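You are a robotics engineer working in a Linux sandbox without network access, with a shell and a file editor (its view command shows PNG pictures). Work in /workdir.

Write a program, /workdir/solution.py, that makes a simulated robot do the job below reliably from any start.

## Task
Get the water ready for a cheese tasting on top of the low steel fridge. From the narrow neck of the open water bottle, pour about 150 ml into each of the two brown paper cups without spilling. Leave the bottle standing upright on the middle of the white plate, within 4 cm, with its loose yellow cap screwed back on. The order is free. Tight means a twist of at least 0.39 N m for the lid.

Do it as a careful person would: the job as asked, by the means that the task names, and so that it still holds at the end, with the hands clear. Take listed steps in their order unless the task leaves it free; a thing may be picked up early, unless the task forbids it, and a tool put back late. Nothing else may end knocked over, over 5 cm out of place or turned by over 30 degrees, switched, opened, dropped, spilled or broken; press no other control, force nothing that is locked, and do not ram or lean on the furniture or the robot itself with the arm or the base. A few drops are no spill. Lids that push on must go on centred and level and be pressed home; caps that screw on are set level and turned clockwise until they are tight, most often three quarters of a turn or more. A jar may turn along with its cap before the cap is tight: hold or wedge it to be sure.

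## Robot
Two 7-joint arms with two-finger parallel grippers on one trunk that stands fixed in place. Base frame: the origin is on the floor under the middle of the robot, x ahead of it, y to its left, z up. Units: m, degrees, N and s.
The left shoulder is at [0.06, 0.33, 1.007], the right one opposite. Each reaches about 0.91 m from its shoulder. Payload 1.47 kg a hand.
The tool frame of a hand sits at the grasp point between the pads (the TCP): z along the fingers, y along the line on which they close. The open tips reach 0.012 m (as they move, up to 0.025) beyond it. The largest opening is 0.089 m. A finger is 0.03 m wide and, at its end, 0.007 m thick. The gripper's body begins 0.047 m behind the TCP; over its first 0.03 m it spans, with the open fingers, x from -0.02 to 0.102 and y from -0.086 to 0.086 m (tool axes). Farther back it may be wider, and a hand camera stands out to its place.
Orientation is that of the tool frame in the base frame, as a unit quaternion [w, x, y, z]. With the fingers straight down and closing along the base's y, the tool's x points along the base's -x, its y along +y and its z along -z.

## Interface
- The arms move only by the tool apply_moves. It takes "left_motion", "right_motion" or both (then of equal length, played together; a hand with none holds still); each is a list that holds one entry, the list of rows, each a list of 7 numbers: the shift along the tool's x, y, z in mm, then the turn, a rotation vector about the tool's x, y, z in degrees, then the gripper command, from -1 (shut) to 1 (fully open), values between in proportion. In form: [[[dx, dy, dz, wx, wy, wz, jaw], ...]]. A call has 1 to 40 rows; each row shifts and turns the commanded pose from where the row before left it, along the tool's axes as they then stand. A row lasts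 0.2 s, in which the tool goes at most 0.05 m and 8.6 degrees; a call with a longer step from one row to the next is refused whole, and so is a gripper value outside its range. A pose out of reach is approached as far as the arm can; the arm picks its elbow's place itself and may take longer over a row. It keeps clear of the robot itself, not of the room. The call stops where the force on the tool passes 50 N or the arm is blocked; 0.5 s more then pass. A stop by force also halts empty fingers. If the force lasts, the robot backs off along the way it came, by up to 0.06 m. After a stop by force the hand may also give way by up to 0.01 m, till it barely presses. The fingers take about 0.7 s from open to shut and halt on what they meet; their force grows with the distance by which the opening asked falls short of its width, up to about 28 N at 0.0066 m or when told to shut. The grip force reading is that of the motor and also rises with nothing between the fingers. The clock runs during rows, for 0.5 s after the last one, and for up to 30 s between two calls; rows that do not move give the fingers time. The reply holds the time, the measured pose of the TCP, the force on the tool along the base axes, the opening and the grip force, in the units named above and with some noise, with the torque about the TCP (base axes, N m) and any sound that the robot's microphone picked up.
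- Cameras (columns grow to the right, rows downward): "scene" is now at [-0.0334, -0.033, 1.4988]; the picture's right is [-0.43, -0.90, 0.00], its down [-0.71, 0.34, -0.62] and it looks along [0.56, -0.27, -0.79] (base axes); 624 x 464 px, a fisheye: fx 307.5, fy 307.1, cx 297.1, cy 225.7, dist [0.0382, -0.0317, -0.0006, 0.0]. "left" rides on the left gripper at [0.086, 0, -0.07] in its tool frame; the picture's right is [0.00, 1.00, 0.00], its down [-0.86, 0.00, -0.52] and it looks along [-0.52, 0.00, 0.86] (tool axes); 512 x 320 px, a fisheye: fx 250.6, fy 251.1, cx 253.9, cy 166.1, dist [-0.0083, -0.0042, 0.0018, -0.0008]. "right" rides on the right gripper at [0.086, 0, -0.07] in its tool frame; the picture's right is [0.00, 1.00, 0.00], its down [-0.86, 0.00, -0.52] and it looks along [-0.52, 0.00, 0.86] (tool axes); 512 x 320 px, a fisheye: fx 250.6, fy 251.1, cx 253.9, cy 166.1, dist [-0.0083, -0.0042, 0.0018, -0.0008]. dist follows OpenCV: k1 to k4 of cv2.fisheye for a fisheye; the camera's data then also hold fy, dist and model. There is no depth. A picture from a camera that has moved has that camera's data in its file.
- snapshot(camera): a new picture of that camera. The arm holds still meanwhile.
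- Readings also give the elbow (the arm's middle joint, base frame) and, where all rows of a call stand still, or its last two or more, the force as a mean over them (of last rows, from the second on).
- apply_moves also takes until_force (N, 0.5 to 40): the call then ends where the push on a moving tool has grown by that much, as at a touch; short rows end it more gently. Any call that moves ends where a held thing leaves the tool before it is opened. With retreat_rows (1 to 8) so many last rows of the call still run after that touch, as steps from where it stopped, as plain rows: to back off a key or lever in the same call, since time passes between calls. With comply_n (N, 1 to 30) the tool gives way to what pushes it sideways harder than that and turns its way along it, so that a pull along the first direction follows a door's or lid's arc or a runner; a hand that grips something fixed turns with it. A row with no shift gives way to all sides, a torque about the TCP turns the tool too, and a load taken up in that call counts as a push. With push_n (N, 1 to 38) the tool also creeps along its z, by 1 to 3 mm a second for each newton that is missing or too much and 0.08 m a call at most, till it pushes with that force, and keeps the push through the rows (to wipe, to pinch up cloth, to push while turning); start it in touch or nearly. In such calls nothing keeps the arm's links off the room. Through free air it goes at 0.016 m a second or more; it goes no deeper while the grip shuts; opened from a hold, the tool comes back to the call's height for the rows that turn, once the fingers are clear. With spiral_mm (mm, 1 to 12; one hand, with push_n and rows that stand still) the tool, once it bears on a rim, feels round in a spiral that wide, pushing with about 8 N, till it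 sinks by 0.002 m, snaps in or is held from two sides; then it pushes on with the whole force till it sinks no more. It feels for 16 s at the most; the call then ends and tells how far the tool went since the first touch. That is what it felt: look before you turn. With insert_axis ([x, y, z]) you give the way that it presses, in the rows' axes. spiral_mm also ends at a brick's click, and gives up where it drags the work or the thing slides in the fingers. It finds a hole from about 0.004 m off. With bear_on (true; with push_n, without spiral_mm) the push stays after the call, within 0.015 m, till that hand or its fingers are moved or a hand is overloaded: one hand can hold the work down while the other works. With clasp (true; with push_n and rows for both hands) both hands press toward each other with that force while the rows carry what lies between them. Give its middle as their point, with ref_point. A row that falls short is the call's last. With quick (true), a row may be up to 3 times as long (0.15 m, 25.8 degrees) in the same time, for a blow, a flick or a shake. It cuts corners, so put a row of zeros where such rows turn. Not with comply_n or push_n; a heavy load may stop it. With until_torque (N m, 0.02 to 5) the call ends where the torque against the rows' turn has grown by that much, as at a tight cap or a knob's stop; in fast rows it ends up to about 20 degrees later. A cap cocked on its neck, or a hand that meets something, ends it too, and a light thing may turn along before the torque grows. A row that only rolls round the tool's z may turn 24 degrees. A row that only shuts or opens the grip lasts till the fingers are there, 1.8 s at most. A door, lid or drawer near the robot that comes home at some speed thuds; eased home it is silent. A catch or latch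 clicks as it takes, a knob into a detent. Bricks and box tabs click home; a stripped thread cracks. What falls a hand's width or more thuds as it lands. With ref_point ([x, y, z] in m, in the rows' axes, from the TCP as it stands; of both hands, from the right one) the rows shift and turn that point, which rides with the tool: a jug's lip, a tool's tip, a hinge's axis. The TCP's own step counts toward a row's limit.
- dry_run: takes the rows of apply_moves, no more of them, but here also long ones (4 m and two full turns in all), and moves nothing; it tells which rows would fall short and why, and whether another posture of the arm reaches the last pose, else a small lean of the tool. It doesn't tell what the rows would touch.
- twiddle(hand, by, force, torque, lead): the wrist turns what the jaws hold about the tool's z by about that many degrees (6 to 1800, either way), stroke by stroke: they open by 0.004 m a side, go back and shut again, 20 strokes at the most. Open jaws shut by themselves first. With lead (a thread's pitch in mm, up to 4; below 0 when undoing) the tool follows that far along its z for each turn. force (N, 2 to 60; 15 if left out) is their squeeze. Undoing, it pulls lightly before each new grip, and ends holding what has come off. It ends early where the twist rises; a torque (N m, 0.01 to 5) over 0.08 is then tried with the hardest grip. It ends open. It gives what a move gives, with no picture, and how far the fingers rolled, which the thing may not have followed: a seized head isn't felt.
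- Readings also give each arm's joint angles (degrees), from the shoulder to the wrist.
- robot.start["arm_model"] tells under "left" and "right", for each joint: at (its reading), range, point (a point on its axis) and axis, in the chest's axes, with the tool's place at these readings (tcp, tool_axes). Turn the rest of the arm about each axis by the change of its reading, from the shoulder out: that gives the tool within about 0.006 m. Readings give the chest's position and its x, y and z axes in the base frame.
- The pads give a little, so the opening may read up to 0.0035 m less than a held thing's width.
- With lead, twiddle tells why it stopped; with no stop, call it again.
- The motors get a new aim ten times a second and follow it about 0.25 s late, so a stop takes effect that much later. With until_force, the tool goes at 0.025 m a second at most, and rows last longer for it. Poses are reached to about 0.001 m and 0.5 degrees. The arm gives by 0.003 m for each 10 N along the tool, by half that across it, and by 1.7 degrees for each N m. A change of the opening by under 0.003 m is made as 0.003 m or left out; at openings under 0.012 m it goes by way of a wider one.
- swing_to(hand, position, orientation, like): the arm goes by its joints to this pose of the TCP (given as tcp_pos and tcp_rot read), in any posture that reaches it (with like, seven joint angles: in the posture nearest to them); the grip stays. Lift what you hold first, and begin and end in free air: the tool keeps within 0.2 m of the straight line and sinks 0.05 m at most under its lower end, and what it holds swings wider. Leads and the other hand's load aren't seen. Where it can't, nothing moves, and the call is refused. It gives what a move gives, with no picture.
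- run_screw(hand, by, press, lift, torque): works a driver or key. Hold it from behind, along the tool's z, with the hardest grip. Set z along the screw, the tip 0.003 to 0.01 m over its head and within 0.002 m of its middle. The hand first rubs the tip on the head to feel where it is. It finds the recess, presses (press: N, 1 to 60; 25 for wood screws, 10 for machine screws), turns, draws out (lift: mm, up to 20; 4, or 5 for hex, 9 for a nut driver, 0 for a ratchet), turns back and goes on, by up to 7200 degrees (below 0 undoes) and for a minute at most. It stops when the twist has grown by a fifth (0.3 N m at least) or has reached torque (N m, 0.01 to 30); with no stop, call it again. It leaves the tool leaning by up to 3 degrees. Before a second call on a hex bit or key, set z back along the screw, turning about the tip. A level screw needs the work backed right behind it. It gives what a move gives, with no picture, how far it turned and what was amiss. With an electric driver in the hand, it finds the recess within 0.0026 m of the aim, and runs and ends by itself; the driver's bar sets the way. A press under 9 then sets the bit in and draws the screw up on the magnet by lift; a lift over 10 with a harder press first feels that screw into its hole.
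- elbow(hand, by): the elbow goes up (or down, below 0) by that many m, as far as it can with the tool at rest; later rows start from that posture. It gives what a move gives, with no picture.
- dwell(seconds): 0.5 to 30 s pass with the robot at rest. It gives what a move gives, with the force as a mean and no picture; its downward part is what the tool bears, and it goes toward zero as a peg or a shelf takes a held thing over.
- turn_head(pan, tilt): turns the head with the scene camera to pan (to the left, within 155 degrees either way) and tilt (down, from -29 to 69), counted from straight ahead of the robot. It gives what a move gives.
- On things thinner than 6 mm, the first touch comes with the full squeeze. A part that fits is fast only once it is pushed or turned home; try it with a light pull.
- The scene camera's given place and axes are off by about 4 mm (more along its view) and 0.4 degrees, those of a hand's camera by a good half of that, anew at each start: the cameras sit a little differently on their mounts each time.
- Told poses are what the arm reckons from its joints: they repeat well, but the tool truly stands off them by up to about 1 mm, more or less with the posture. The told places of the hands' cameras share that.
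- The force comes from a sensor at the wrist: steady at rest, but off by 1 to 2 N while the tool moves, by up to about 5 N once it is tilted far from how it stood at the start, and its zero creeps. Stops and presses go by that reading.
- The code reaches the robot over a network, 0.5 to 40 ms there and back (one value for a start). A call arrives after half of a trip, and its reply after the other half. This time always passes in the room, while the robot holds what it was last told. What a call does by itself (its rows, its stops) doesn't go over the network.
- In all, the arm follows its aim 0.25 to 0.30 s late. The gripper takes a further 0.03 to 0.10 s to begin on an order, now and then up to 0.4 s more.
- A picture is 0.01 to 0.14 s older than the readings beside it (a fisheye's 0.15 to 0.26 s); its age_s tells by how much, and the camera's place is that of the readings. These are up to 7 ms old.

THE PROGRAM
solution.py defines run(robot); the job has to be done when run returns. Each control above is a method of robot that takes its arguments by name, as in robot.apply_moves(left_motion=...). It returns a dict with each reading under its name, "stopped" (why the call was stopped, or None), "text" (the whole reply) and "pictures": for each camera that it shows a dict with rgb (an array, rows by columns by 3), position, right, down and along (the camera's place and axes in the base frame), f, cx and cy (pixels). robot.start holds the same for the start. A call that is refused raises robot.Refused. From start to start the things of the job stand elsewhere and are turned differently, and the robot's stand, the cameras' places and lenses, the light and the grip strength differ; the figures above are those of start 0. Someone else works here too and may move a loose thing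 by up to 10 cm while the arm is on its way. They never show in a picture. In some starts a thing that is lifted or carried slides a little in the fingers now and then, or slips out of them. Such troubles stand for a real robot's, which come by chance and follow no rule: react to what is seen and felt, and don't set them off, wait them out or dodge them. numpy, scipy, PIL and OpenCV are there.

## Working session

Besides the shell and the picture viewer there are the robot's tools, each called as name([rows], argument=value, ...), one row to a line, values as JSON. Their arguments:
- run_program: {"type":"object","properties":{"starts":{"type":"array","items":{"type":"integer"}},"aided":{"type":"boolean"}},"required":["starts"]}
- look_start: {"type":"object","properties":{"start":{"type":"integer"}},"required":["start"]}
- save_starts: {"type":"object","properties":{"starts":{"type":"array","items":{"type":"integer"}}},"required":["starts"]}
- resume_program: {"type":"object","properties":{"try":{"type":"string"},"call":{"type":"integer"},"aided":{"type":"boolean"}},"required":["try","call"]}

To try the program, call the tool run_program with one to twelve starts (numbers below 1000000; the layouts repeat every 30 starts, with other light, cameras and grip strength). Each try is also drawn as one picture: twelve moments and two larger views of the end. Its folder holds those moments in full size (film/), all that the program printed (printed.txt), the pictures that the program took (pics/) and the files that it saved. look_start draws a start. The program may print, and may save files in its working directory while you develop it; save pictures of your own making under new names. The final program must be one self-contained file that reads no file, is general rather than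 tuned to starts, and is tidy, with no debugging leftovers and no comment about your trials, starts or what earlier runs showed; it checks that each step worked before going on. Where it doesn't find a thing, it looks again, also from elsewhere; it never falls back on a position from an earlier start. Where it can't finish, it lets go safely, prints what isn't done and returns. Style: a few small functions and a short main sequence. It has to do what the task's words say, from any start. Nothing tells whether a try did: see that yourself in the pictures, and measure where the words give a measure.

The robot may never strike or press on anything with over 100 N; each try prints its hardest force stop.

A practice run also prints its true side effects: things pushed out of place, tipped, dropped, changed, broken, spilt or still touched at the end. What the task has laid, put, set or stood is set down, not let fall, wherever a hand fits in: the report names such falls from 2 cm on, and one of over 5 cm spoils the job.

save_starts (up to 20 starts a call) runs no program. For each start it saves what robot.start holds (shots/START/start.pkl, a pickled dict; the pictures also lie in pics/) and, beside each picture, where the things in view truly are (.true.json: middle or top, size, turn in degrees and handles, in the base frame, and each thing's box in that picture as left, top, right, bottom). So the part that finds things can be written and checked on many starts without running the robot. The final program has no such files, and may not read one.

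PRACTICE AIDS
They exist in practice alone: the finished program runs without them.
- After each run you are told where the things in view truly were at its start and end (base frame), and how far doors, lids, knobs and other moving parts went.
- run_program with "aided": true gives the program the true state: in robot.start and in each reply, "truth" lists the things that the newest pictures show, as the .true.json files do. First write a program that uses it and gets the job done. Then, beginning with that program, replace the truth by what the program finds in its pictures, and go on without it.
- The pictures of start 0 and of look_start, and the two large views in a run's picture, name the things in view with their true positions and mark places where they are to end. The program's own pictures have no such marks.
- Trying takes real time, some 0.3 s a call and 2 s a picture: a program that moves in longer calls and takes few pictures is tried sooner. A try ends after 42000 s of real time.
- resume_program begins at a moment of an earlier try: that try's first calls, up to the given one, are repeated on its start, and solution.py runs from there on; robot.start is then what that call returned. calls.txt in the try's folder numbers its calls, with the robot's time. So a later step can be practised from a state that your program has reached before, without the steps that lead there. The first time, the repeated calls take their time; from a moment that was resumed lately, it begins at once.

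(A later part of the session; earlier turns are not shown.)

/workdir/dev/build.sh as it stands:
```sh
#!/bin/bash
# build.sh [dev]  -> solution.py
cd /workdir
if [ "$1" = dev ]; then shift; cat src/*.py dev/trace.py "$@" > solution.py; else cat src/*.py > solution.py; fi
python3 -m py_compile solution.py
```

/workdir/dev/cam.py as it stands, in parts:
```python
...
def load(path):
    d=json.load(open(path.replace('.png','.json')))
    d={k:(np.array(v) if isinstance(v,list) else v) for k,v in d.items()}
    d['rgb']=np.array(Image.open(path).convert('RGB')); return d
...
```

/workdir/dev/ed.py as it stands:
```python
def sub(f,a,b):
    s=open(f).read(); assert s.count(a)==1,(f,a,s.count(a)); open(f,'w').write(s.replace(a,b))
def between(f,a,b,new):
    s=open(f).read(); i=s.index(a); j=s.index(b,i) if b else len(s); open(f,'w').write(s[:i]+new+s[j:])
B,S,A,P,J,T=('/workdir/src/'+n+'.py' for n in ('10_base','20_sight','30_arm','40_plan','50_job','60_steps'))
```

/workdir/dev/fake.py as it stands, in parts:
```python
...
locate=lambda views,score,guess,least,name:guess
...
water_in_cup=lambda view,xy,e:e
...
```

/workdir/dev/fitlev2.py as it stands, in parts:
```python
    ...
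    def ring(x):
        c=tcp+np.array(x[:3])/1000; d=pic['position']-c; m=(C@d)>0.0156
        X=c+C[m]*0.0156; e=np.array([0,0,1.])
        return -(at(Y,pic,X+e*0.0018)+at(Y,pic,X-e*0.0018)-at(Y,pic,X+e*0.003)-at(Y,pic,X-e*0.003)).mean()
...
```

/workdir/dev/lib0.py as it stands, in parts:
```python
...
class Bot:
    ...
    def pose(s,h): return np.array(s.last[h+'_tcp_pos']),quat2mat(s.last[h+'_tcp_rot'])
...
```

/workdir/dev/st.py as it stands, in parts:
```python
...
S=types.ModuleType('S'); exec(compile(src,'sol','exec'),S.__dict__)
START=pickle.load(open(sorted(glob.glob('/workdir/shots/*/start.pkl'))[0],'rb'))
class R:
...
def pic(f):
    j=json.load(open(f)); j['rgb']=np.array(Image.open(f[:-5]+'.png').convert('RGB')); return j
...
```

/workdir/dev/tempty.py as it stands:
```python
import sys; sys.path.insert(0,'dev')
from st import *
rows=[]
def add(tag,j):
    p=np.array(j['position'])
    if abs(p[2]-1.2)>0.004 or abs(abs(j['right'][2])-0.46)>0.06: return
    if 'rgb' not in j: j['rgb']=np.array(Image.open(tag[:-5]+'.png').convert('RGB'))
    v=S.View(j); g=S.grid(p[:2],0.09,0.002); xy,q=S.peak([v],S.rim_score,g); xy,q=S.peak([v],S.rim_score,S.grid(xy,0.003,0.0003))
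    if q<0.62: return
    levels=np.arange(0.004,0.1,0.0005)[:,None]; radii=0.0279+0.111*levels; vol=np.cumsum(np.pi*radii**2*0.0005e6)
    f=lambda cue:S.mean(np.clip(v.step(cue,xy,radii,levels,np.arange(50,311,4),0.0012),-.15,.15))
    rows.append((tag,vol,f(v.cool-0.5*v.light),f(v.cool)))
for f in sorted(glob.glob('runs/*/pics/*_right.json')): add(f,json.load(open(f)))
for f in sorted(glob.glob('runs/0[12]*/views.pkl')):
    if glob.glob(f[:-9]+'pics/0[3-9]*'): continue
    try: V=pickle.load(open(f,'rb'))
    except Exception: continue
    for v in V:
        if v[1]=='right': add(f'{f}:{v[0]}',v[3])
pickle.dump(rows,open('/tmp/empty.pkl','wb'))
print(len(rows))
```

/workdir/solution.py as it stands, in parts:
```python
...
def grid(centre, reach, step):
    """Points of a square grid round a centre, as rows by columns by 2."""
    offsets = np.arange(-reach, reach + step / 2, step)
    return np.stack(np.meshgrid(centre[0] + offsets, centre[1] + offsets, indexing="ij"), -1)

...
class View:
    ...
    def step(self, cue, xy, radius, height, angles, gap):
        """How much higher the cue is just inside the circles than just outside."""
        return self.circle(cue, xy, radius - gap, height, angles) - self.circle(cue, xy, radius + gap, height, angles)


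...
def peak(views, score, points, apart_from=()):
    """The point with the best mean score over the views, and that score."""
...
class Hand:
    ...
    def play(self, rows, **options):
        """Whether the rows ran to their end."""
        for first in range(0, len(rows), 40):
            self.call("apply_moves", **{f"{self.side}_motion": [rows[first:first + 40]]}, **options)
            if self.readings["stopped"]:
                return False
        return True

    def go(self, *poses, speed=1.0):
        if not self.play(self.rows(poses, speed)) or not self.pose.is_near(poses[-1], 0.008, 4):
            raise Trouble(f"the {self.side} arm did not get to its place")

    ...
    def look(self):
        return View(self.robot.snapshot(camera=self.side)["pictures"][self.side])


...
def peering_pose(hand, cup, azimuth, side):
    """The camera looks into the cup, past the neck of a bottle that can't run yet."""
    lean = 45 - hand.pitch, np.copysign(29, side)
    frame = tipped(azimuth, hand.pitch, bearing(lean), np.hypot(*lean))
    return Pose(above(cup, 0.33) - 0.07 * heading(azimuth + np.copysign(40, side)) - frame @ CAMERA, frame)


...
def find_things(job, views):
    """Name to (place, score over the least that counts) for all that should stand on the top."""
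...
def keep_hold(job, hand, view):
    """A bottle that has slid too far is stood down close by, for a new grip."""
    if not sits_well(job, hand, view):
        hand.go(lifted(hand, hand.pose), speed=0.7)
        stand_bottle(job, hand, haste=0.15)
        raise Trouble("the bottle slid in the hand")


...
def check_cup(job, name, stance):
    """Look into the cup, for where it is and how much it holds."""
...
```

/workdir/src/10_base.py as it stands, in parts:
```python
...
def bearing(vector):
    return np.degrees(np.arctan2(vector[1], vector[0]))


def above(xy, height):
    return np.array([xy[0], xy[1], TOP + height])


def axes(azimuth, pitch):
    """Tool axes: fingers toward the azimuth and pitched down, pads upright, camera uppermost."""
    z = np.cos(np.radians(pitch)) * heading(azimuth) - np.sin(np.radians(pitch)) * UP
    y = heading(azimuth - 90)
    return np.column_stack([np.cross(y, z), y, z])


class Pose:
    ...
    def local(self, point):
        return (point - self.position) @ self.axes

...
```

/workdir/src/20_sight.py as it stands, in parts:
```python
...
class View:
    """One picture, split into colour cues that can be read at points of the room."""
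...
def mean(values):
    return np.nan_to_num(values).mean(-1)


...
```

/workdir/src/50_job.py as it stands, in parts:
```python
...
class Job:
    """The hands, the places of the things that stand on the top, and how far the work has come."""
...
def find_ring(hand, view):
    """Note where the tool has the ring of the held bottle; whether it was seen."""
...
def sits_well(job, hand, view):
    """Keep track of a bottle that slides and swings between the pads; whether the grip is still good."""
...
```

```bash
cd /workdir && sed -i 's/f=lambda cue:S.mean(np.clip(v.step(cue,xy,radii,levels,np.arange(50,311,4),0.0012),-.15,.15))/f=lambda cue,g=0.0012:S.mean(np.clip(v.step(cue,xy,radii,levels,np.arange(50,311,4),g),-.15,.15))/; s/rows.append((tag,vol,f(v.cool-0.5\*v.light),f(v.cool)))/rows.append((tag,vol,f(v.cool-0.5*v.light),f(v.cool),[S.mean(v.step(v.cool,xy,radii,levels,np.arange(a,361-a,4),g)) for a in (50,110) for g in (0.002,0.003,0.004)]))/' dev/tempty.py && timeout 550 python3 dev/tempty.py; python3 - <<'E'
import pickle,numpy as np
np.set_printoptions(precision=3,suppress=True,linewidth=200)
rows=pickle.load(open('/tmp/empty.pkl','rb')); E=[];F=[]
for tag,vol,a,b,ws in rows:
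    full=b[a.argmax()]>0.018
    if '016_start77' in tag and vol[a.argmax()]>300: continue
    k=(a*np.exp(-.5*((vol-105)/100)**2)).argmax(); (F if full else E).append([w[k] for w in ws])
E=np.array(E);F=np.array(F); print(len(E),len(F))
print('empty top',np.sort(E,0)[-4:],E.mean(0),E.std(0),sep='\n'); print('filled low',np.sort(F,0)[:4],F.mean(0),F.std(0),sep='\n')
E
```

```text
341
146 193
empty top
[[0.005 0.006 0.008 0.007 0.011 0.017]
 [0.006 0.008 0.008 0.011 0.016 0.018]
 [0.01  0.009 0.01  0.014 0.018 0.019]
 [0.01  0.013 0.014 0.018 0.022 0.024]]
[-0.007 -0.01  -0.012 -0.001 -0.001 -0.   ]
[0.006 0.008 0.009 0.004 0.006 0.007]
filled low
[[0.036 0.051 0.064 0.042 0.056 0.069]
 [0.042 0.06  0.073 0.054 0.074 0.087]
 [0.048 0.066 0.076 0.062 0.085 0.091]
 [0.05  0.067 0.076 0.063 0.085 0.092]]
[0.081 0.096 0.099 0.09  0.108 0.111]
[0.012 0.011 0.01  0.009 0.009 0.009]
```

```bash
cd /workdir && cat > /tmp/swing.py <<'E'
import sys; sys.path.insert(0,'dev')
from st import *
np.set_printoptions(precision=3,suppress=True,linewidth=200)
from scipy.spatial.transform import Rotation
C=np.array([[0,1,0],[-0.856,0,-0.517],[-0.517,0,0.856]])
s0=START; p=s0['pictures']['right']; job=S.Job(R(dict(START))); h=job.right
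C=np.array([p[k] for k in('right','down','along')])@h.pose.axes; c0=h.pose.local(np.array(p['position']))
h.readings['right_grip_width']=0.056
first=True
for f in sorted(glob.glob('runs/030_start184/pics/*_right.json')):
    n=int(f[-14:-11])
    if not 68<=n<=130: continue
    j=pic(f); v=S.View(j); U,_,Vt=np.linalg.svd(v.axes.T@C); A=U@Vt
    h.readings['right_tcp_pos']=list(v.position-A@c0); h.readings['right_tcp_rot']=list(np.roll(Rotation.from_matrix(A).as_quat(),1))
    if first:
        if h.pose.position[2]>1.0: print(n,'skip',h.pose.position); continue
        h.pitch=-np.degrees(np.arcsin(A[2,2])); h.ring=h.pose.local(S.above(h.pose.position,0.0065+S.RING_H)); print(S.find_ring(h,v)); first=False
    ok=S.sits_well(job,h,v); print(n,h.pose.position,'ok',ok,'pitch %.1f grasp %.3f'%(h.pitch,h.grasp),h.ring,'lean %.1f'%S.bearing(h.ring[::2]))
E
python3 /tmp/swing.py
```

```text
True
71 [0.546 0.316 0.987] ok True pitch 9.8 grasp 0.112 [ 0.086 -0.003 -0.009] lean -6.2
73 [0.546 0.316 1.016] ok True pitch 9.8 grasp 0.112 [ 0.086 -0.003 -0.009] lean -6.2
76 [0.547 0.317 1.132] ok True pitch 9.8 grasp 0.112 [ 0.086 -0.003 -0.009] lean -6.2
80 [ 0.383 -0.183  1.133] ok True pitch 9.9 grasp 0.112 [ 0.086 -0.003 -0.01 ] lean -6.4
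83 [ 0.384 -0.183  1.103] ok True pitch 9.9 grasp 0.112 [ 0.086 -0.003 -0.01 ] lean -6.4
90 [ 0.382 -0.19   1.102] ok True pitch 9.9 grasp 0.112 [ 0.086 -0.003 -0.01 ] lean -6.4
95 [ 0.383 -0.188  1.102] ok True pitch 9.9 grasp 0.112 [ 0.086 -0.003 -0.01 ] lean -6.4
97 [ 0.383 -0.188  1.131] ok True pitch 9.8 grasp 0.112 [ 0.086 -0.003 -0.009] lean -6.2
101 [ 0.693 -0.154  1.132] ok True pitch 9.9 grasp 0.112 [ 0.086 -0.003 -0.01 ] lean -6.4
103 [ 0.692 -0.153  1.102] ok True pitch 9.9 grasp 0.112 [ 0.086 -0.003 -0.01 ] lean -6.4
110 [ 0.694 -0.158  1.102] ok True pitch 21.6 grasp 0.122 [ 0.07  -0.003 -0.03 ] lean -23.1
112 [ 0.694 -0.157  1.141] ok True pitch 22.8 grasp 0.113 [ 0.078 -0.002 -0.036] lean -24.9
116 [ 0.572 -0.039  1.132] ok True pitch 25.8 grasp 0.121 [ 0.067 -0.003 -0.037] lean -29.1
118 [ 0.571 -0.038  1.103] ok True pitch 25.9 grasp 0.120 [ 0.068 -0.003 -0.038] lean -29.3
124 [ 0.572 -0.037  1.103] ok False pitch 25.9 grasp 0.120 [ 0.068 -0.003 -0.038] lean -29.3
129 [0.567 0.072 1.137] ok False pitch 25.9 grasp 0.120 [ 0.068 -0.003 -0.038] lean -29.3
```

```bash
cd /workdir && python3 - <<'E'
import sys; sys.path.insert(0,'dev')
from ed import *
between(S,'def water_in_cup',None,'''def water_in_cup(view, xy, expected):
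    """Millilitres in the cup, from the edge of the water, which is bluer and darker than the paper; a shadow is only darker."""
    levels, angles = np.arange(0.004, 0.1, 0.0005)[:, None], np.arange(50, 311, 4)
    radii = 0.0279 + 0.111 * levels
    volumes = np.cumsum(np.pi * radii ** 2 * 0.0005e6)
    edge = view.step(view.cool - 0.5 * view.light, xy, radii, levels, angles, 0.0012)
    best = np.argmax(mean(np.clip(edge, -0.15, 0.15)) * np.exp(-0.5 * ((volumes - expected) / 100) ** 2))
    is_wet = mean(view.step(view.cool, xy, radii[best], levels[best], angles, 0.004)) > 0.035
    return volumes[best] if is_wet else 0.0
''')
between(T,'def check_cup','def fill_cup','''def check_cup(job, name, stance):
    """Look into the cup, for where it is and how much it holds."""
    hand, pitch = job.right, job.right.pitch
    hand.go(peering_pose(hand, job.places[name], *stance[:2]), speed=0.6)
    view = hand.look()
    job.places[name] = locate([view], rim_score, job.places[name], 0.62, name)
    if job.expected[name]:
        job.served[name] = water_in_cup(view, job.places[name], job.expected[name])
        # A bottle that has swung in the pads was not tipped as reckoned: it still holds what the cup lacks.
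        if not sits_well(job, hand, view) or abs(hand.pitch - pitch) > 3:
            job.in_bottle += job.expected[name] - job.served[name]
        job.expected[name] = job.served[name]
    keep_hold(job, hand, view)


''')
E
dev/build.sh && python3 /tmp/unused.py; cp solution.py dev/final_031.py; diff dev/final_029.py solution.py; python3 - <<'E'
import sys; sys.path.insert(0,'dev')
from st import *
for r in sorted(glob.glob('runs/030_*')):
    o=[]
    for f in sorted(glob.glob(r+'/pics/*_right.json')):
        j=json.load(open(f)); p=np.array(j['position'])
        if abs(p[2]-1.2)>0.004 or abs(abs(j['right'][2])-0.46)>0.06: continue
        v=S.View(pic(f)); xy,q=S.peak([v],S.rim_score,S.grid(p[:2],0.09,0.002)); xy=S.locate([v],S.rim_score,xy,0.6,'c')
        o.append(round(S.water_in_cup(v,xy,105)))
    print(r,o)
E
OMP_NUM_THREADS=1 ML=400 timeout 200 python3 dev/fake.py 0 4 5 | cut -c1-250
```

```text
unused def run
131 1116 (21, 'seat_cap')
298,299c298,299
<     """Millilitres in the cup, from the edge of the water, which is bluer and darker than the paper."""
<     levels = np.arange(0.004, 0.1, 0.0005)[:, None]
---
>     """Millilitres in the cup, from the edge of the water, which is bluer and darker than the paper; a shadow is only darker."""
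>     levels, angles = np.arange(0.004, 0.1, 0.0005)[:, None], np.arange(50, 311, 4)
302,304c302,305
<     edge = view.step(view.cool - 0.5 * view.light, xy, radii, levels, np.arange(50, 311, 4), 0.0012)
<     score = mean(np.clip(edge, -0.15, 0.15)) * np.exp(-0.5 * ((volumes - expected) / 100) ** 2)
<     return volumes[score.argmax()]
---
>     edge = view.step(view.cool - 0.5 * view.light, xy, radii, levels, angles, 0.0012)
>     best = np.argmax(mean(np.clip(edge, -0.15, 0.15)) * np.exp(-0.5 * ((volumes - expected) / 100) ** 2))
>     is_wet = mean(view.step(view.cool, xy, radii[best], levels[best], angles, 0.004)) > 0.035
>     return volumes[best] if is_wet else 0.0
900c901
<     hand = job.right
---
>     hand, pitch = job.right, job.right.pitch
905a907,910
>         # A bottle that has swung in the pads was not tipped as reckoned: it still holds what the cup lacks.
>         if not sits_well(job, hand, view) or abs(hand.pitch - pitch) > 3:
>             job.in_bottle += job.expected[name] - job.served[name]
>         job.expected[name] = job.served[name]
runs/030_start173 [0, 86, 143, 0, 94, 138]
runs/030_start174 [0, 101, 156, 0, 111, 143]
runs/030_start175 [0, 98, 149, 0, 99, 150]
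runs/030_start176 [0, 80, 147, 0, 98, 152]
runs/030_start177 [0, 140, 149, 0, 99, 140, 149]
runs/030_start178 [0, 98, 142, 0, 109, 150]
runs/030_start179 [0, 111, 143, 0, 114, 142]
runs/030_start180 [0, 102, 145, 0, 107, 154]
runs/030_start181 [0, 102, 150, 0, 114, 121, 158]
runs/030_start182 [0, 83, 142, 0, 117, 140]
runs/030_start183 [0, 99, 129, 0, 106, 154]
runs/030_start184 [0, 109, 149, 0, 0, 0, 172]
4 reach17:15/33 ^pour[ 91 -85   0]:41/32 ^pour[ 19 -55   0]:37/28 standplate:22/42 cap42:30/33 reach0:44/31 seat:29/53 Done: 150 ml in the first cup, 150 ml in the second cup 202s 12.4
5 reach17:37/31 pour[ 72 -85   0]:100/30 pour[ 60 -70   0]:33/30 cap52:27/45 ^standplate:32/32 reach0:44/30 seat:30/62 Done: 150 ml in the first cup, 150 ml in the second cup 197s 11.7
```

```bash
cd /workdir && python3 - <<'E'
import json,glob,numpy as np
from PIL import Image,ImageDraw
ims=[]
for s in (176,179):
    last=None
    for f in sorted(glob.glob(f'runs/030_start{s}/pics/*_left.json')):
        j=json.load(open(f)); p=np.array(j['position'])
        if p[2]<1.07 and (last is None or np.linalg.norm(p-last)>0.003):
            last=p; im=Image.open(f[:-5]+'.png').convert('RGB').resize((480,300)); ImageDraw.Draw(im).text((3,3),f'{s} {f[-13:-5]} {p.round(2)}',fill='red'); ims.append(im)
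E=Image.open('view/ends030.png'); rows=(len(ims)+3)//4
S=Image.new('RGB',(1920,300*rows+E.height))
for i,im in enumerate(ims): S.paste(im,(i%4*480,i//4*300))
S.paste(E,(0,300*rows)); S.save('view/a.png')
E
```

```text
(no output)
```

View /workdir/view/a.png

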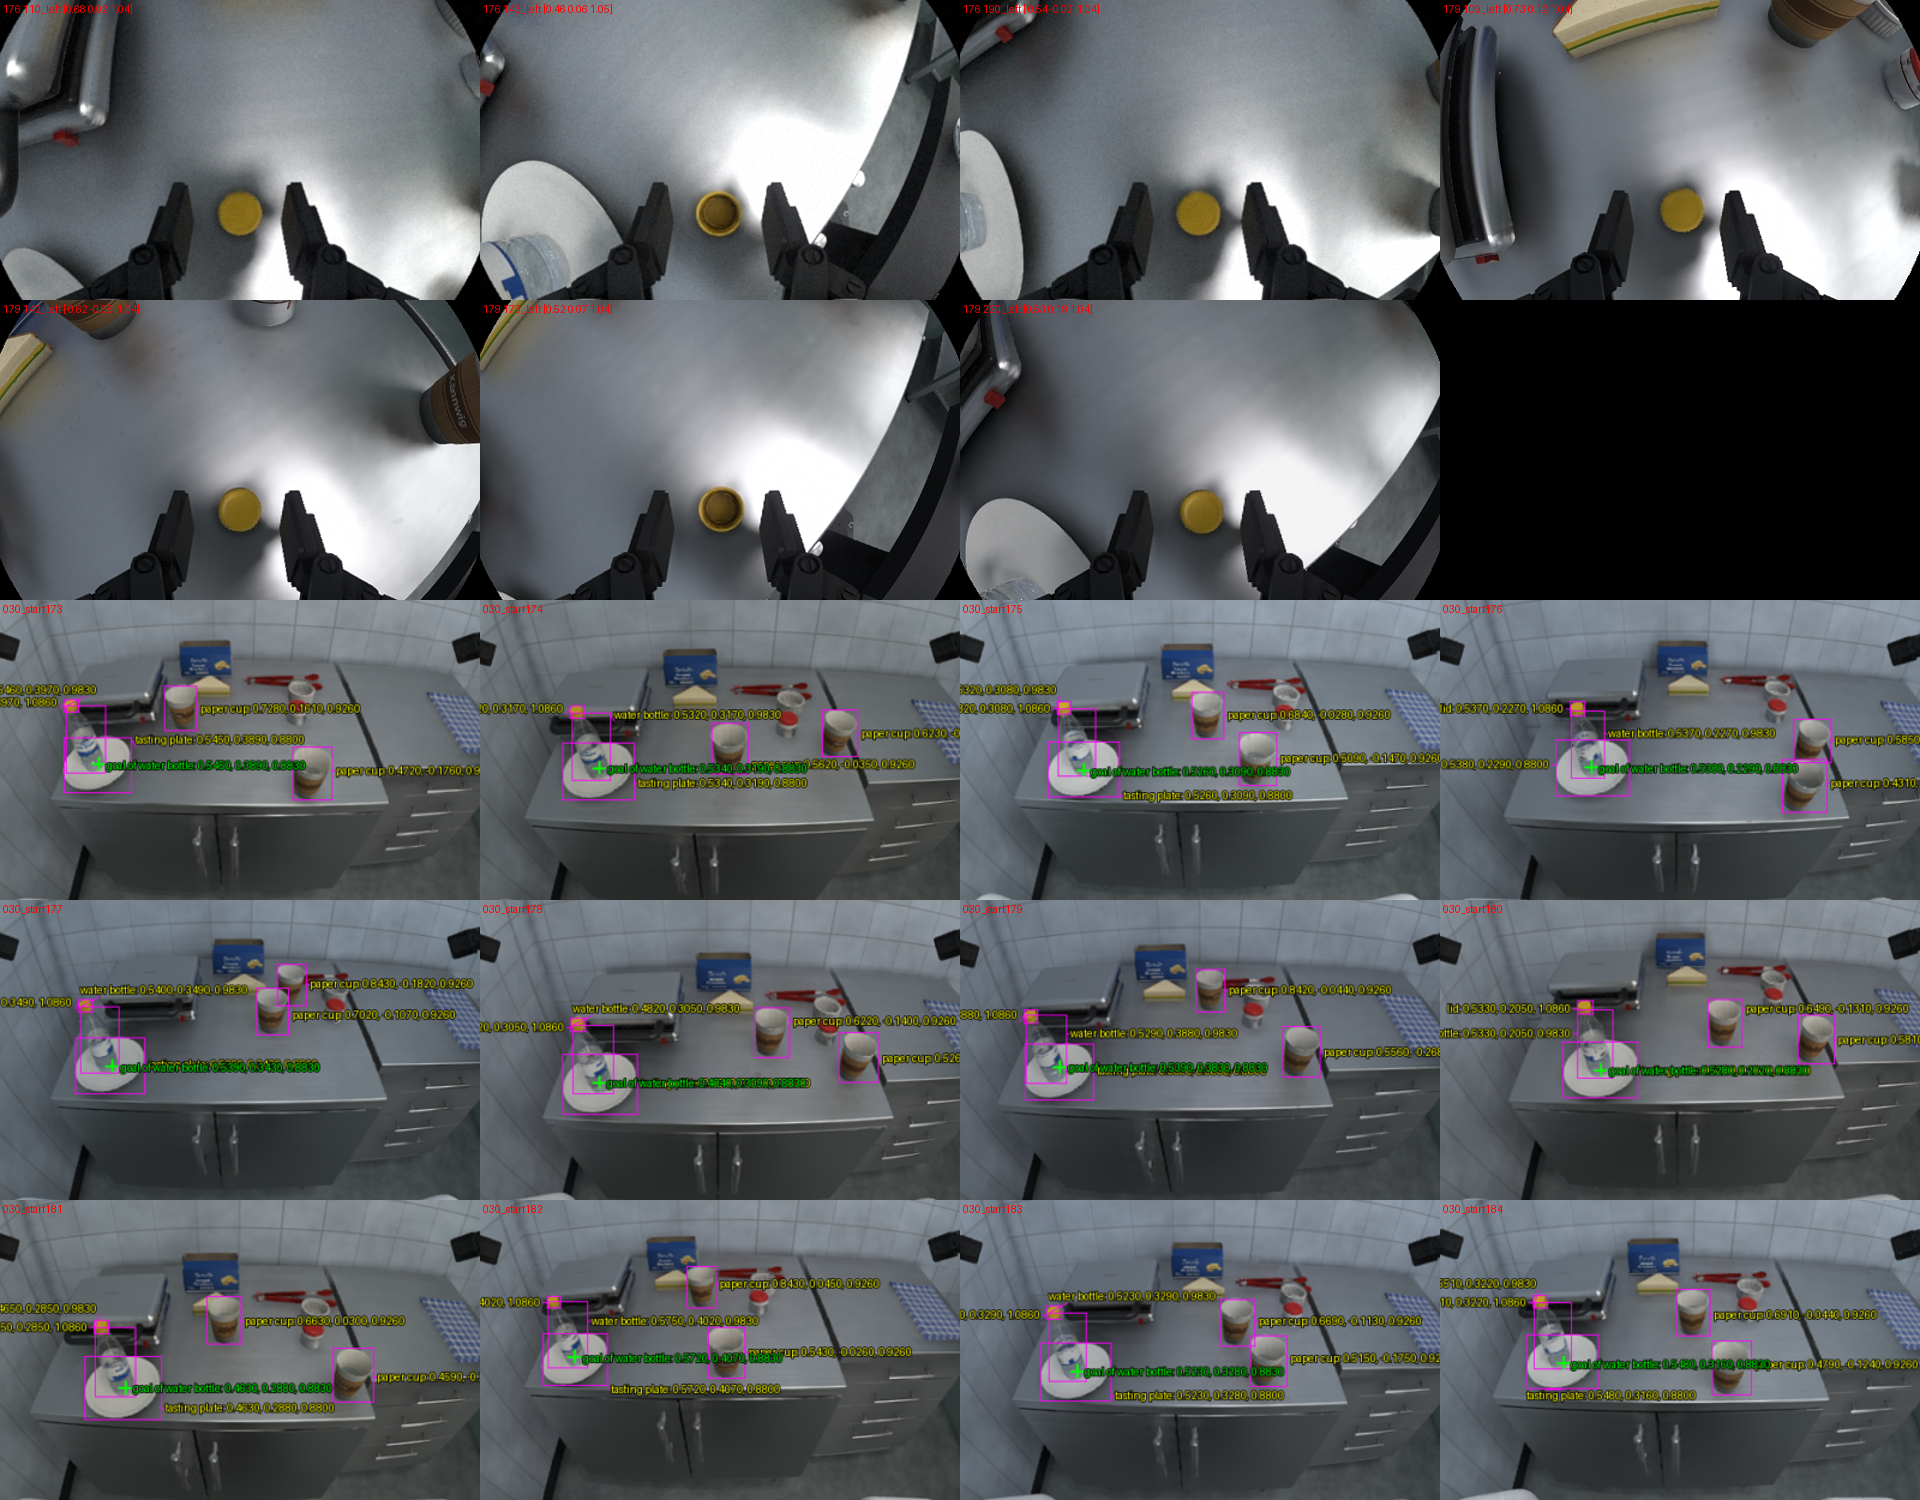

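run_program(starts=[184,185,186,187,188,189,190,191,192,193,194,195], aided=false)

```text
start 184: the program ran to its end; ended at 384 s after 191 calls; force stops 0; side effects: none; picture: runs/031_start184/film.png
truly, at the start (base frame, m): water bottle middle [0.474, 0.03, 0.976], turned 27.0 degrees; paper cup middle [0.691, -0.044, 0.926], turned 35.0 degrees; paper cup middle [0.479, -0.124, 0.926], turned -31.0 degrees; tasting plate middle [0.548, 0.316, 0.88], turned -27.0 degrees
truly, at the end (base frame, m): water bottle middle [0.552, 0.32, 0.983], turned 63.0 degrees; paper cup middle [0.691, -0.044, 0.926], turned 35.0 degrees; paper cup middle [0.479, -0.124, 0.926], turned -31.0 degrees; tasting plate middle [0.548, 0.316, 0.88], turned -27.0 degrees; lid middle [0.552, 0.32, 1.086], turned -37.0 degrees
truly, parts that move: dial turns from 0 (shut) to 355 (open) degrees: 0 at the start, 0 to 0 on the way, 0 at the end; sandwich press switch turns from -7 (shut) to 7 (open) degrees: -7 at the start, -7 to -7 on the way, -7 at the end; sandwich press lid turns from 0 (shut) to 100 (open) degrees: -0 at the start, -0 to -0 on the way, -0 at the end
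Starting afresh: the bottle slid as it was lifted.
Done: 163 ml in the first cup, 149 ml in the second cup

start 185: the program ran to its end; ended at 320 s after 166 calls; force stops 0; side effects: none; picture: runs/031_start185/film.png
truly, at the start (base frame, m): water bottle middle [0.46, -0.073, 0.976], turned 85.0 degrees; paper cup middle [0.665, -0.12, 0.926], turned 100.0 degrees; paper cup middle [0.491, -0.321, 0.926], turned 101.0 degrees; tasting plate middle [0.556, 0.111, 0.88], turned -81.0 degrees; sandwich press switch middle [0.709, 0.118, 0.898], turned to -7.0 degrees (shut -7.0, open 7.0)
truly, at the end (base frame, m): water bottle middle [0.56, 0.106, 0.983], turned 21.0 degrees; paper cup middle [0.665, -0.12, 0.926], turned 100.0 degrees; paper cup middle [0.491, -0.321, 0.926], turned 101.0 degrees; tasting plate middle [0.556, 0.111, 0.88], turned -81.0 degrees; lid middle [0.56, 0.106, 1.086], turned -23.0 degrees
truly, parts that move: sandwich press switch turns from -7 (shut) to 7 (open) degrees: -7 at the start, -7 to -7 on the way, -7 at the end; dial turns from 0 (shut) to 355 (open) degrees: 0 at the start, 0 to 0 on the way, 0 at the end; sandwich press lid turns from 0 (shut) to 100 (open) degrees: -0 at the start, -0 to -0 on the way, -0 at the end
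Starting afresh: the bottle slid as it was lifted.
Done: 145 ml in the first cup, 145 ml in the second cup

start 186: the program ran to its end; ended at 295 s after 133 calls; force stops 0; side effects: none; picture: runs/031_start186/film.png
truly, at the start (base frame, m): water bottle middle [0.578, 0.118, 0.976], turned -80.0 degrees; paper cup middle [0.666, -0.088, 0.926], turned -119.0 degrees; paper cup middle [0.504, -0.03, 0.926], turned -21.0 degrees; tasting plate middle [0.527, 0.284, 0.88], turned -99.0 degrees
truly, at the end (base frame, m): water bottle middle [0.532, 0.295, 0.983], turned -96.0 degrees; paper cup middle [0.666, -0.088, 0.926], turned -119.0 degrees; paper cup middle [0.504, -0.03, 0.926], turned -21.0 degrees; tasting plate middle [0.527, 0.284, 0.88], turned -99.0 degrees; lid middle [0.532, 0.295, 1.086], turned 24.0 degrees
truly, parts that move: sandwich press switch turns from -7 (shut) to 7 (open) degrees: -7 at the start, -7 to -7 on the way, -7 at the end; sandwich press lid turns from 0 (shut) to 100 (open) degrees: -0 at the start, -0 to -0 on the way, -0 at the end; dial turns from 0 (shut) to 355 (open) degrees: 0 at the start, 0 to 0 on the way, 0 at the end; left stock fridge door turns from 0 (shut) to 105 (open) degrees: 0 at the start, 0 to 0 on the way, 0 at the end
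Done: 154 ml in the first cup, 152 ml in the second cup

start 187: the program ran to its end; ended at 333 s after 171 calls; force stops 0; side effects: none; picture: runs/031_start187/film.png
truly, at the start (base frame, m): water bottle middle [0.767, -0.015, 0.976], turned -90.0 degrees; paper cup middle [0.536, -0.03, 0.926], turned -110.0 degrees; paper cup middle [0.612, -0.256, 0.926], turned -112.0 degrees; tasting plate middle [0.535, 0.416, 0.88], turned 5.0 degrees; lid middle [0.66, 0.07, 0.876], turned -90.0 degrees
truly, at the end (base frame, m): water bottle middle [0.547, 0.416, 0.983], turned -43.0 degrees; paper cup middle [0.536, -0.03, 0.926], turned -110.0 degrees; paper cup middle [0.612, -0.256, 0.926], turned -112.0 degrees; tasting plate middle [0.535, 0.416, 0.88], turned 5.0 degrees; lid middle [0.547, 0.416, 1.086], turned 40.0 degrees
truly, parts that move: dial turns from 0 (shut) to 355 (open) degrees: 0 at the start, 0 to 0 on the way, 0 at the end; sandwich press lid turns from 0 (shut) to 100 (open) degrees: -0 at the start, -0 to -0 on the way, -0 at the end; sandwich press switch turns from -7 (shut) to 7 (open) degrees: -7 at the start, -7 to -7 on the way, -7 at the end
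Done: 145 ml in the first cup, 149 ml in the second cup

start 188: the program ran to its end; ended at 311 s after 139 calls; force stops 0; side effects: none; picture: runs/031_start188/film.png
truly, at the start (base frame, m): water bottle middle [0.677, -0.016, 0.976], turned 148.0 degrees; paper cup middle [0.8, -0.124, 0.926], turned 68.0 degrees; paper cup middle [0.538, -0.093, 0.926], turned 3.0 degrees; tasting plate middle [0.526, 0.241, 0.88], turned 65.0 degrees
truly, at the end (base frame, m): water bottle middle [0.521, 0.245, 0.983], turned 105.0 degrees; paper cup middle [0.8, -0.124, 0.926], turned 68.0 degrees; paper cup middle [0.538, -0.093, 0.926], turned 3.0 degrees; tasting plate middle [0.526, 0.241, 0.88], turned 65.0 degrees; lid middle [0.522, 0.245, 1.086], turned -36.0 degrees
truly, parts that move: dial turns from 0 (shut) to 355 (open) degrees: 0 at the start, 0 to 0 on the way, 0 at the end; sandwich press lid turns from 0 (shut) to 100 (open) degrees: -0 at the start, -0 to -0 on the way, -0 at the end; sandwich press switch turns from -7 (shut) to 7 (open) degrees: -7 at the start, -7 to -7 on the way, -7 at the end; left stock fridge door turns from 0 (shut) to 105 (open) degrees: 0 at the start, 0 to 0 on the way, 0 at the end
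Done: 163 ml in the first cup, 147 ml in the second cup

start 189: the program ran to its end; ended at 536 s after 420 calls; force stops 0; side effects: none; picture: runs/031_start189/film.png
truly, at the start (base frame, m): water bottle middle [0.493, 0.186, 0.976], turned -104.0 degrees; paper cup middle [0.691, -0.08, 0.926], turned -72.0 degrees; paper cup middle [0.511, -0.326, 0.926], turned -137.0 degrees; tasting plate middle [0.551, 0.369, 0.88], turned 100.0 degrees
truly, at the end (base frame, m): water bottle middle [0.558, 0.372, 0.983], turned -120.0 degrees; paper cup middle [0.691, -0.08, 0.926], turned -72.0 degrees; paper cup middle [0.511, -0.326, 0.926], turned -137.0 degrees; tasting plate middle [0.551, 0.369, 0.88], turned 100.0 degrees
truly, parts that move: sandwich press lid turns from 0 (shut) to 100 (open) degrees: -0 at the start, -0 to -0 on the way, -0 at the end; sandwich press switch turns from -7 (shut) to 7 (open) degrees: -7 at the start, -7 to -7 on the way, -7 at the end; left stock fridge door turns from 0 (shut) to 105 (open) degrees: 0 at the start, 0 to 0 on the way, 0 at the end; dial turns from 0 (shut) to 355 (open) degrees: 0 at the start, 0 to 0 on the way, 0 at the end
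Starting afresh: the left arm did not get to its place.
Starting afresh: there is no free way for the left arm.
Starting afresh: there is no free way for the left arm.
Starting afresh: there is no free way for the left arm.
Starting afresh: there is no free way for the left arm.
Starting afresh: there is no free way for the left arm.
Starting afresh: there is no free way for the left arm.
Starting afresh: there is no free way for the left arm.
Starting afresh: there is no free way for the left arm.
Starting afresh: there is no free way for the left arm.
Starting afresh: there is no free way for the left arm.
Starting afresh: there is no free way for the left arm.
Starting afresh: there is no free way for the left arm.
Starting afresh: there is no free way for the left arm.
Starting afresh: there is no free way for the left arm.
Starting afresh: there is no free way for the left arm.
Starting afresh: there is no free way for the left arm.
Starting afresh: there is no free way for the left arm.
Starting afresh: there is no free way for the left arm.
Starting afresh: there is no free way for the left arm.
Not done: cap screwed on

start 190: the program ran to its end; ended at 281 s after 133 calls; force stops 0; side effects: none; picture: runs/031_start190/film.png
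truly, at the start (base frame, m): water bottle middle [0.508, -0.08, 0.976], turned 105.0 degrees; paper cup middle [0.688, -0.132, 0.926], turned 167.0 degrees; paper cup middle [0.527, -0.231, 0.926], turned 173.0 degrees; tasting plate middle [0.551, 0.242, 0.88], turned -28.0 degrees; sandwich press switch middle [0.709, 0.118, 0.898], turned to -7.0 degrees (shut -7.0, open 7.0)
truly, at the end (base frame, m): water bottle middle [0.552, 0.243, 0.983], turned 121.0 degrees; paper cup middle [0.688, -0.132, 0.926], turned 167.0 degrees; paper cup middle [0.527, -0.231, 0.926], turned 173.0 degrees; tasting plate middle [0.551, 0.242, 0.88], turned -28.0 degrees; lid middle [0.552, 0.243, 1.086], turned -63.0 degrees
truly, parts that move: sandwich press switch turns from -7 (shut) to 7 (open) degrees: -7 at the start, -7 to -7 on the way, -7 at the end; dial turns from 0 (shut) to 355 (open) degrees: 0 at the start, 0 to 0 on the way, 0 at the end; sandwich press lid turns from 0 (shut) to 100 (open) degrees: -0 at the start, -0 to -0 on the way, -0 at the end
Done: 152 ml in the first cup, 143 ml in the second cup

start 191: the program ran to its end; ended at 346 s after 163 calls; force stops 0; side effects: none; picture: runs/031_start191/film.png
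truly, at the start (base frame, m): water bottle middle [0.59, 0.052, 0.976], turned -177.0 degrees; paper cup middle [0.574, -0.058, 0.926], turned 74.0 degrees; paper cup middle [0.507, -0.295, 0.926], turned 28.0 degrees; tasting plate middle [0.505, 0.322, 0.88], turned 81.0 degrees; sandwich press switch middle [0.662, 0.2, 0.898], turned to -7.0 degrees (shut -7.0, open 7.0)
truly, at the end (base frame, m): water bottle middle [0.503, 0.326, 0.983], turned -145.0 degrees; paper cup middle [0.574, -0.058, 0.926], turned 74.0 degrees; paper cup middle [0.507, -0.295, 0.926], turned 28.0 degrees; tasting plate middle [0.505, 0.322, 0.88], turned 81.0 degrees; lid middle [0.503, 0.326, 1.086], turned -66.0 degrees
truly, parts that move: sandwich press switch turns from -7 (shut) to 7 (open) degrees: -7 at the start, -7 to -7 on the way, -7 at the end; sandwich press lid turns from 0 (shut) to 100 (open) degrees: -0 at the start, -0 to -0 on the way, -0 at the end; dial turns from 0 (shut) to 355 (open) degrees: 0 at the start, 0 to 0 on the way, 0 at the end; left stock fridge door turns from 0 (shut) to 105 (open) degrees: 0 at the start, 0 to 0 on the way, 0 at the end
Done: 145 ml in the first cup, 149 ml in the second cup

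start 192: the program ran to its end; ended at 379 s after 207 calls; force stops 0; side effects: none; picture: runs/031_start192/film.png
truly, at the start (base frame, m): water bottle middle [0.432, -0.007, 0.976], turned -57.0 degrees; paper cup middle [0.624, -0.363, 0.926], turned 158.0 degrees; paper cup middle [0.417, -0.13, 0.926], turned -104.0 degrees; tasting plate middle [0.485, 0.242, 0.88], turned 126.0 degrees
truly, at the end (base frame, m): water bottle middle [0.489, 0.264, 0.983], turned 4.0 degrees; paper cup middle [0.624, -0.363, 0.926], turned 158.0 degrees; paper cup middle [0.417, -0.13, 0.926], turned -104.0 degrees; tasting plate middle [0.485, 0.242, 0.88], turned 126.0 degrees; lid middle [0.489, 0.264, 1.086], turned -31.0 degrees
truly, parts that move: sandwich press switch turns from -7 (shut) to 7 (open) degrees: -7 at the start, -7 to -7 on the way, -7 at the end; sandwich press lid turns from 0 (shut) to 100 (open) degrees: -0 at the start, -0 to -0 on the way, -0 at the end; left stock fridge door turns from 0 (shut) to 105 (open) degrees: 0 at the start, 0 to 0 on the way, 0 at the end; dial turns from 0 (shut) to 355 (open) degrees: 0 at the start, 0 to 0 on the way, 0 at the end
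Starting afresh: the bottle slid as it was lifted.
Starting afresh: the bottle slid in the hand.
Done: 149 ml in the first cup, 149 ml in the second cup

start 193: the program ran to its end; ended at 293 s after 133 calls; force stops 0; side effects: none; picture: runs/031_start193/film.png
truly, at the start (base frame, m): water bottle middle [0.695, 0.029, 0.976], turned 160.0 degrees; paper cup middle [0.732, -0.25, 0.926], turned 8.0 degrees; paper cup middle [0.709, -0.111, 0.926], turned -165.0 degrees; tasting plate middle [0.596, 0.265, 0.88], turned -110.0 degrees
truly, at the end (base frame, m): water bottle middle [0.592, 0.268, 0.983], turned -151.0 degrees; paper cup middle [0.732, -0.25, 0.926], turned 8.0 degrees; paper cup middle [0.709, -0.111, 0.926], turned -165.0 degrees; tasting plate middle [0.596, 0.265, 0.88], turned -110.0 degrees; lid middle [0.592, 0.268, 1.086], turned 1.0 degrees
truly, parts that move: dial turns from 0 (shut) to 355 (open) degrees: 0 at the start, 0 to 0 on the way, 0 at the end; sandwich press switch turns from -7 (shut) to 7 (open) degrees: -7 at the start, -7 to -7 on the way, -7 at the end; sandwich press lid turns from 0 (shut) to 100 (open) degrees: -0 at the start, -0 to -0 on the way, -0 at the end
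Done: 147 ml in the first cup, 145 ml in the second cup

start 194: the program ran to its end; ended at 330 s after 163 calls; force stops 0; side effects: none; picture: runs/031_start194/film.png
truly, at the start (base frame, m): water bottle middle [0.564, 0.118, 0.976], turned 122.0 degrees; paper cup middle [0.643, -0.275, 0.926], turned 171.0 degrees; paper cup middle [0.531, -0.26, 0.926], turned -2.0 degrees; tasting plate middle [0.511, 0.3, 0.88], turned 100.0 degrees
truly, at the end (base frame, m): water bottle middle [0.507, 0.295, 0.983], turned 129.0 degrees; paper cup middle [0.643, -0.275, 0.926], turned 171.0 degrees; paper cup middle [0.531, -0.26, 0.926], turned -2.0 degrees; tasting plate middle [0.511, 0.3, 0.88], turned 100.0 degrees; lid middle [0.507, 0.295, 1.086], turned -32.0 degrees
truly, parts that move: dial turns from 0 (shut) to 355 (open) degrees: 0 at the start, 0 to 0 on the way, 0 at the end; sandwich press switch turns from -7 (shut) to 7 (open) degrees: -7 at the start, -7 to -7 on the way, -7 at the end; sandwich press lid turns from 0 (shut) to 100 (open) degrees: -0 at the start, -0 to -0 on the way, -0 at the end; top supply cabinet drawer slides from 0 (shut) to 445 (open) mm: 0 at the start, 0 to 0 on the way, 0 at the end
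Starting afresh: the bottle slid as it was lifted.
Done: 160 ml in the first cup, 156 ml in the second cup

start 195: the program ran to its end; ended at 288 s after 131 calls; force stops 0; side effects: none; picture: runs/031_start195/film.png
truly, at the start (base frame, m): water bottle middle [0.667, -0.043, 0.976], turned -147.0 degrees; paper cup middle [0.811, -0.175, 0.926], turned -38.0 degrees; paper cup middle [0.487, -0.198, 0.926], turned 117.0 degrees; tasting plate middle [0.532, 0.341, 0.88], turned -172.0 degrees
truly, at the end (base frame, m): water bottle middle [0.53, 0.342, 0.983], turned 172.0 degrees; paper cup middle [0.811, -0.175, 0.926], turned -38.0 degrees; paper cup middle [0.487, -0.198, 0.926], turned 117.0 degrees; tasting plate middle [0.532, 0.341, 0.88], turned -172.0 degrees; lid middle [0.53, 0.342, 1.086], turned 13.0 degrees
truly, parts that move: dial turns from 0 (shut) to 355 (open) degrees: 0 at the start, 0 to 0 on the way, 0 at the end; sandwich press lid turns from 0 (shut) to 100 (open) degrees: -0 at the start, -0 to -0 on the way, -0 at the end; sandwich press switch turns from -7 (shut) to 7 (open) degrees: -7 at the start, -7 to -7 on the way, -7 at the end
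Done: 154 ml in the first cup, 152 ml in the second cup
```

```bash
cd /workdir && diff solution.py dev/final_031.py && sed -n '76,125p' runs/031_start189/calls.txt | sed 's/apply_moves/mv/;s/snapshot/snap/'| paste - - - - - -; ls runs/031_start189/pics | grep json | sed -n '20,45p' | paste -s; python3 - <<'E'
import sys; sys.path.insert(0,'dev')
from st import *
np.set_printoptions(precision=3,suppress=True,linewidth=200)
fs=sorted(glob.glob('runs/031_start189/pics/*.json'))[-7:]
V=[S.View(pic(f)) for f in fs]; job=S.Job(R(dict(START)))
print(S.find_things(job,V))
Sh=Image.new('RGB',(1920,1200))
for i,f in enumerate(fs): Sh.paste(Image.open(f[:-5]+'.png').convert('RGB').resize((640,400)),(i%3*640,i//3*400))
Sh.save('view/a.png')
E
```

```text
76 178.1 s mv	77 182.5 s mv	78 183.6 s mv	79 185.9 s mv	80 185.9 s dry_run	81 190.4 s mv
82 191.1 s dry_run	83 194.4 s mv	84 195.9 s mv	85 195.9 s snap	86 200.5 s mv	87 200.5 s snap
88 200.6 s snap	89 202.7 s mv	90 204.4 s mv	91 206.8 s mv	92 207.8 s mv	93 209.1 s mv
94 209.1 s dry_run	95 212.0 s mv	96 212.1 s dry_run	97 213.0 s mv	98 214.5 s mv	99 214.5 s snap
100 216.1 s mv	101 216.1 s snap	102 218.4 s mv	103 218.4 s snap	104 219.9 s mv	105 219.9 s snap
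106 221.6 s mv	107 221.6 s snap	108 223.9 s mv	109 223.9 s snap	110 223.9 s snap	111 227.5 s dry_run
112 228.4 s mv	113 228.5 s dry_run	114 229.4 s mv	115 230.9 s mv	116 230.9 s snap	117 233.2 s mv
118 233.2 s snap	119 236.2 s mv	120 236.2 s snap	121 237.7 s mv	122 237.7 s snap	123 239.3 s mv
124 239.3 s snap	125 241.4 s mv				
068_right.json	072_right.json	074_right.json	082_right.json	087_right.json	089_right.json	093_right.json	094_left.json	095_right.json	096_scene.json	108_left.json	110_left.json	111_left.json	123_left.json	125_left.json	128_left.json	130_right.json	132_right.json	134_right.json	135_scene.json	141_left.json	143_left.json	146_left.json	148_right.json	150_right.json	152_right.json
{'first cup': (array([ 0.694, -0.08 ]), np.float32(2.0950403)), 'second cup': (array([ 0.514, -0.326]), np.float32(1.5621951)), 'plate': (array([0.556, 0.372]), np.float32(1.6466637)), 'cap': (array([0.955, 0.025]), np.float32(1.9996436)), 'bottle': (array([0.565, 0.38 ]), np.float32(1.7086616))}
```

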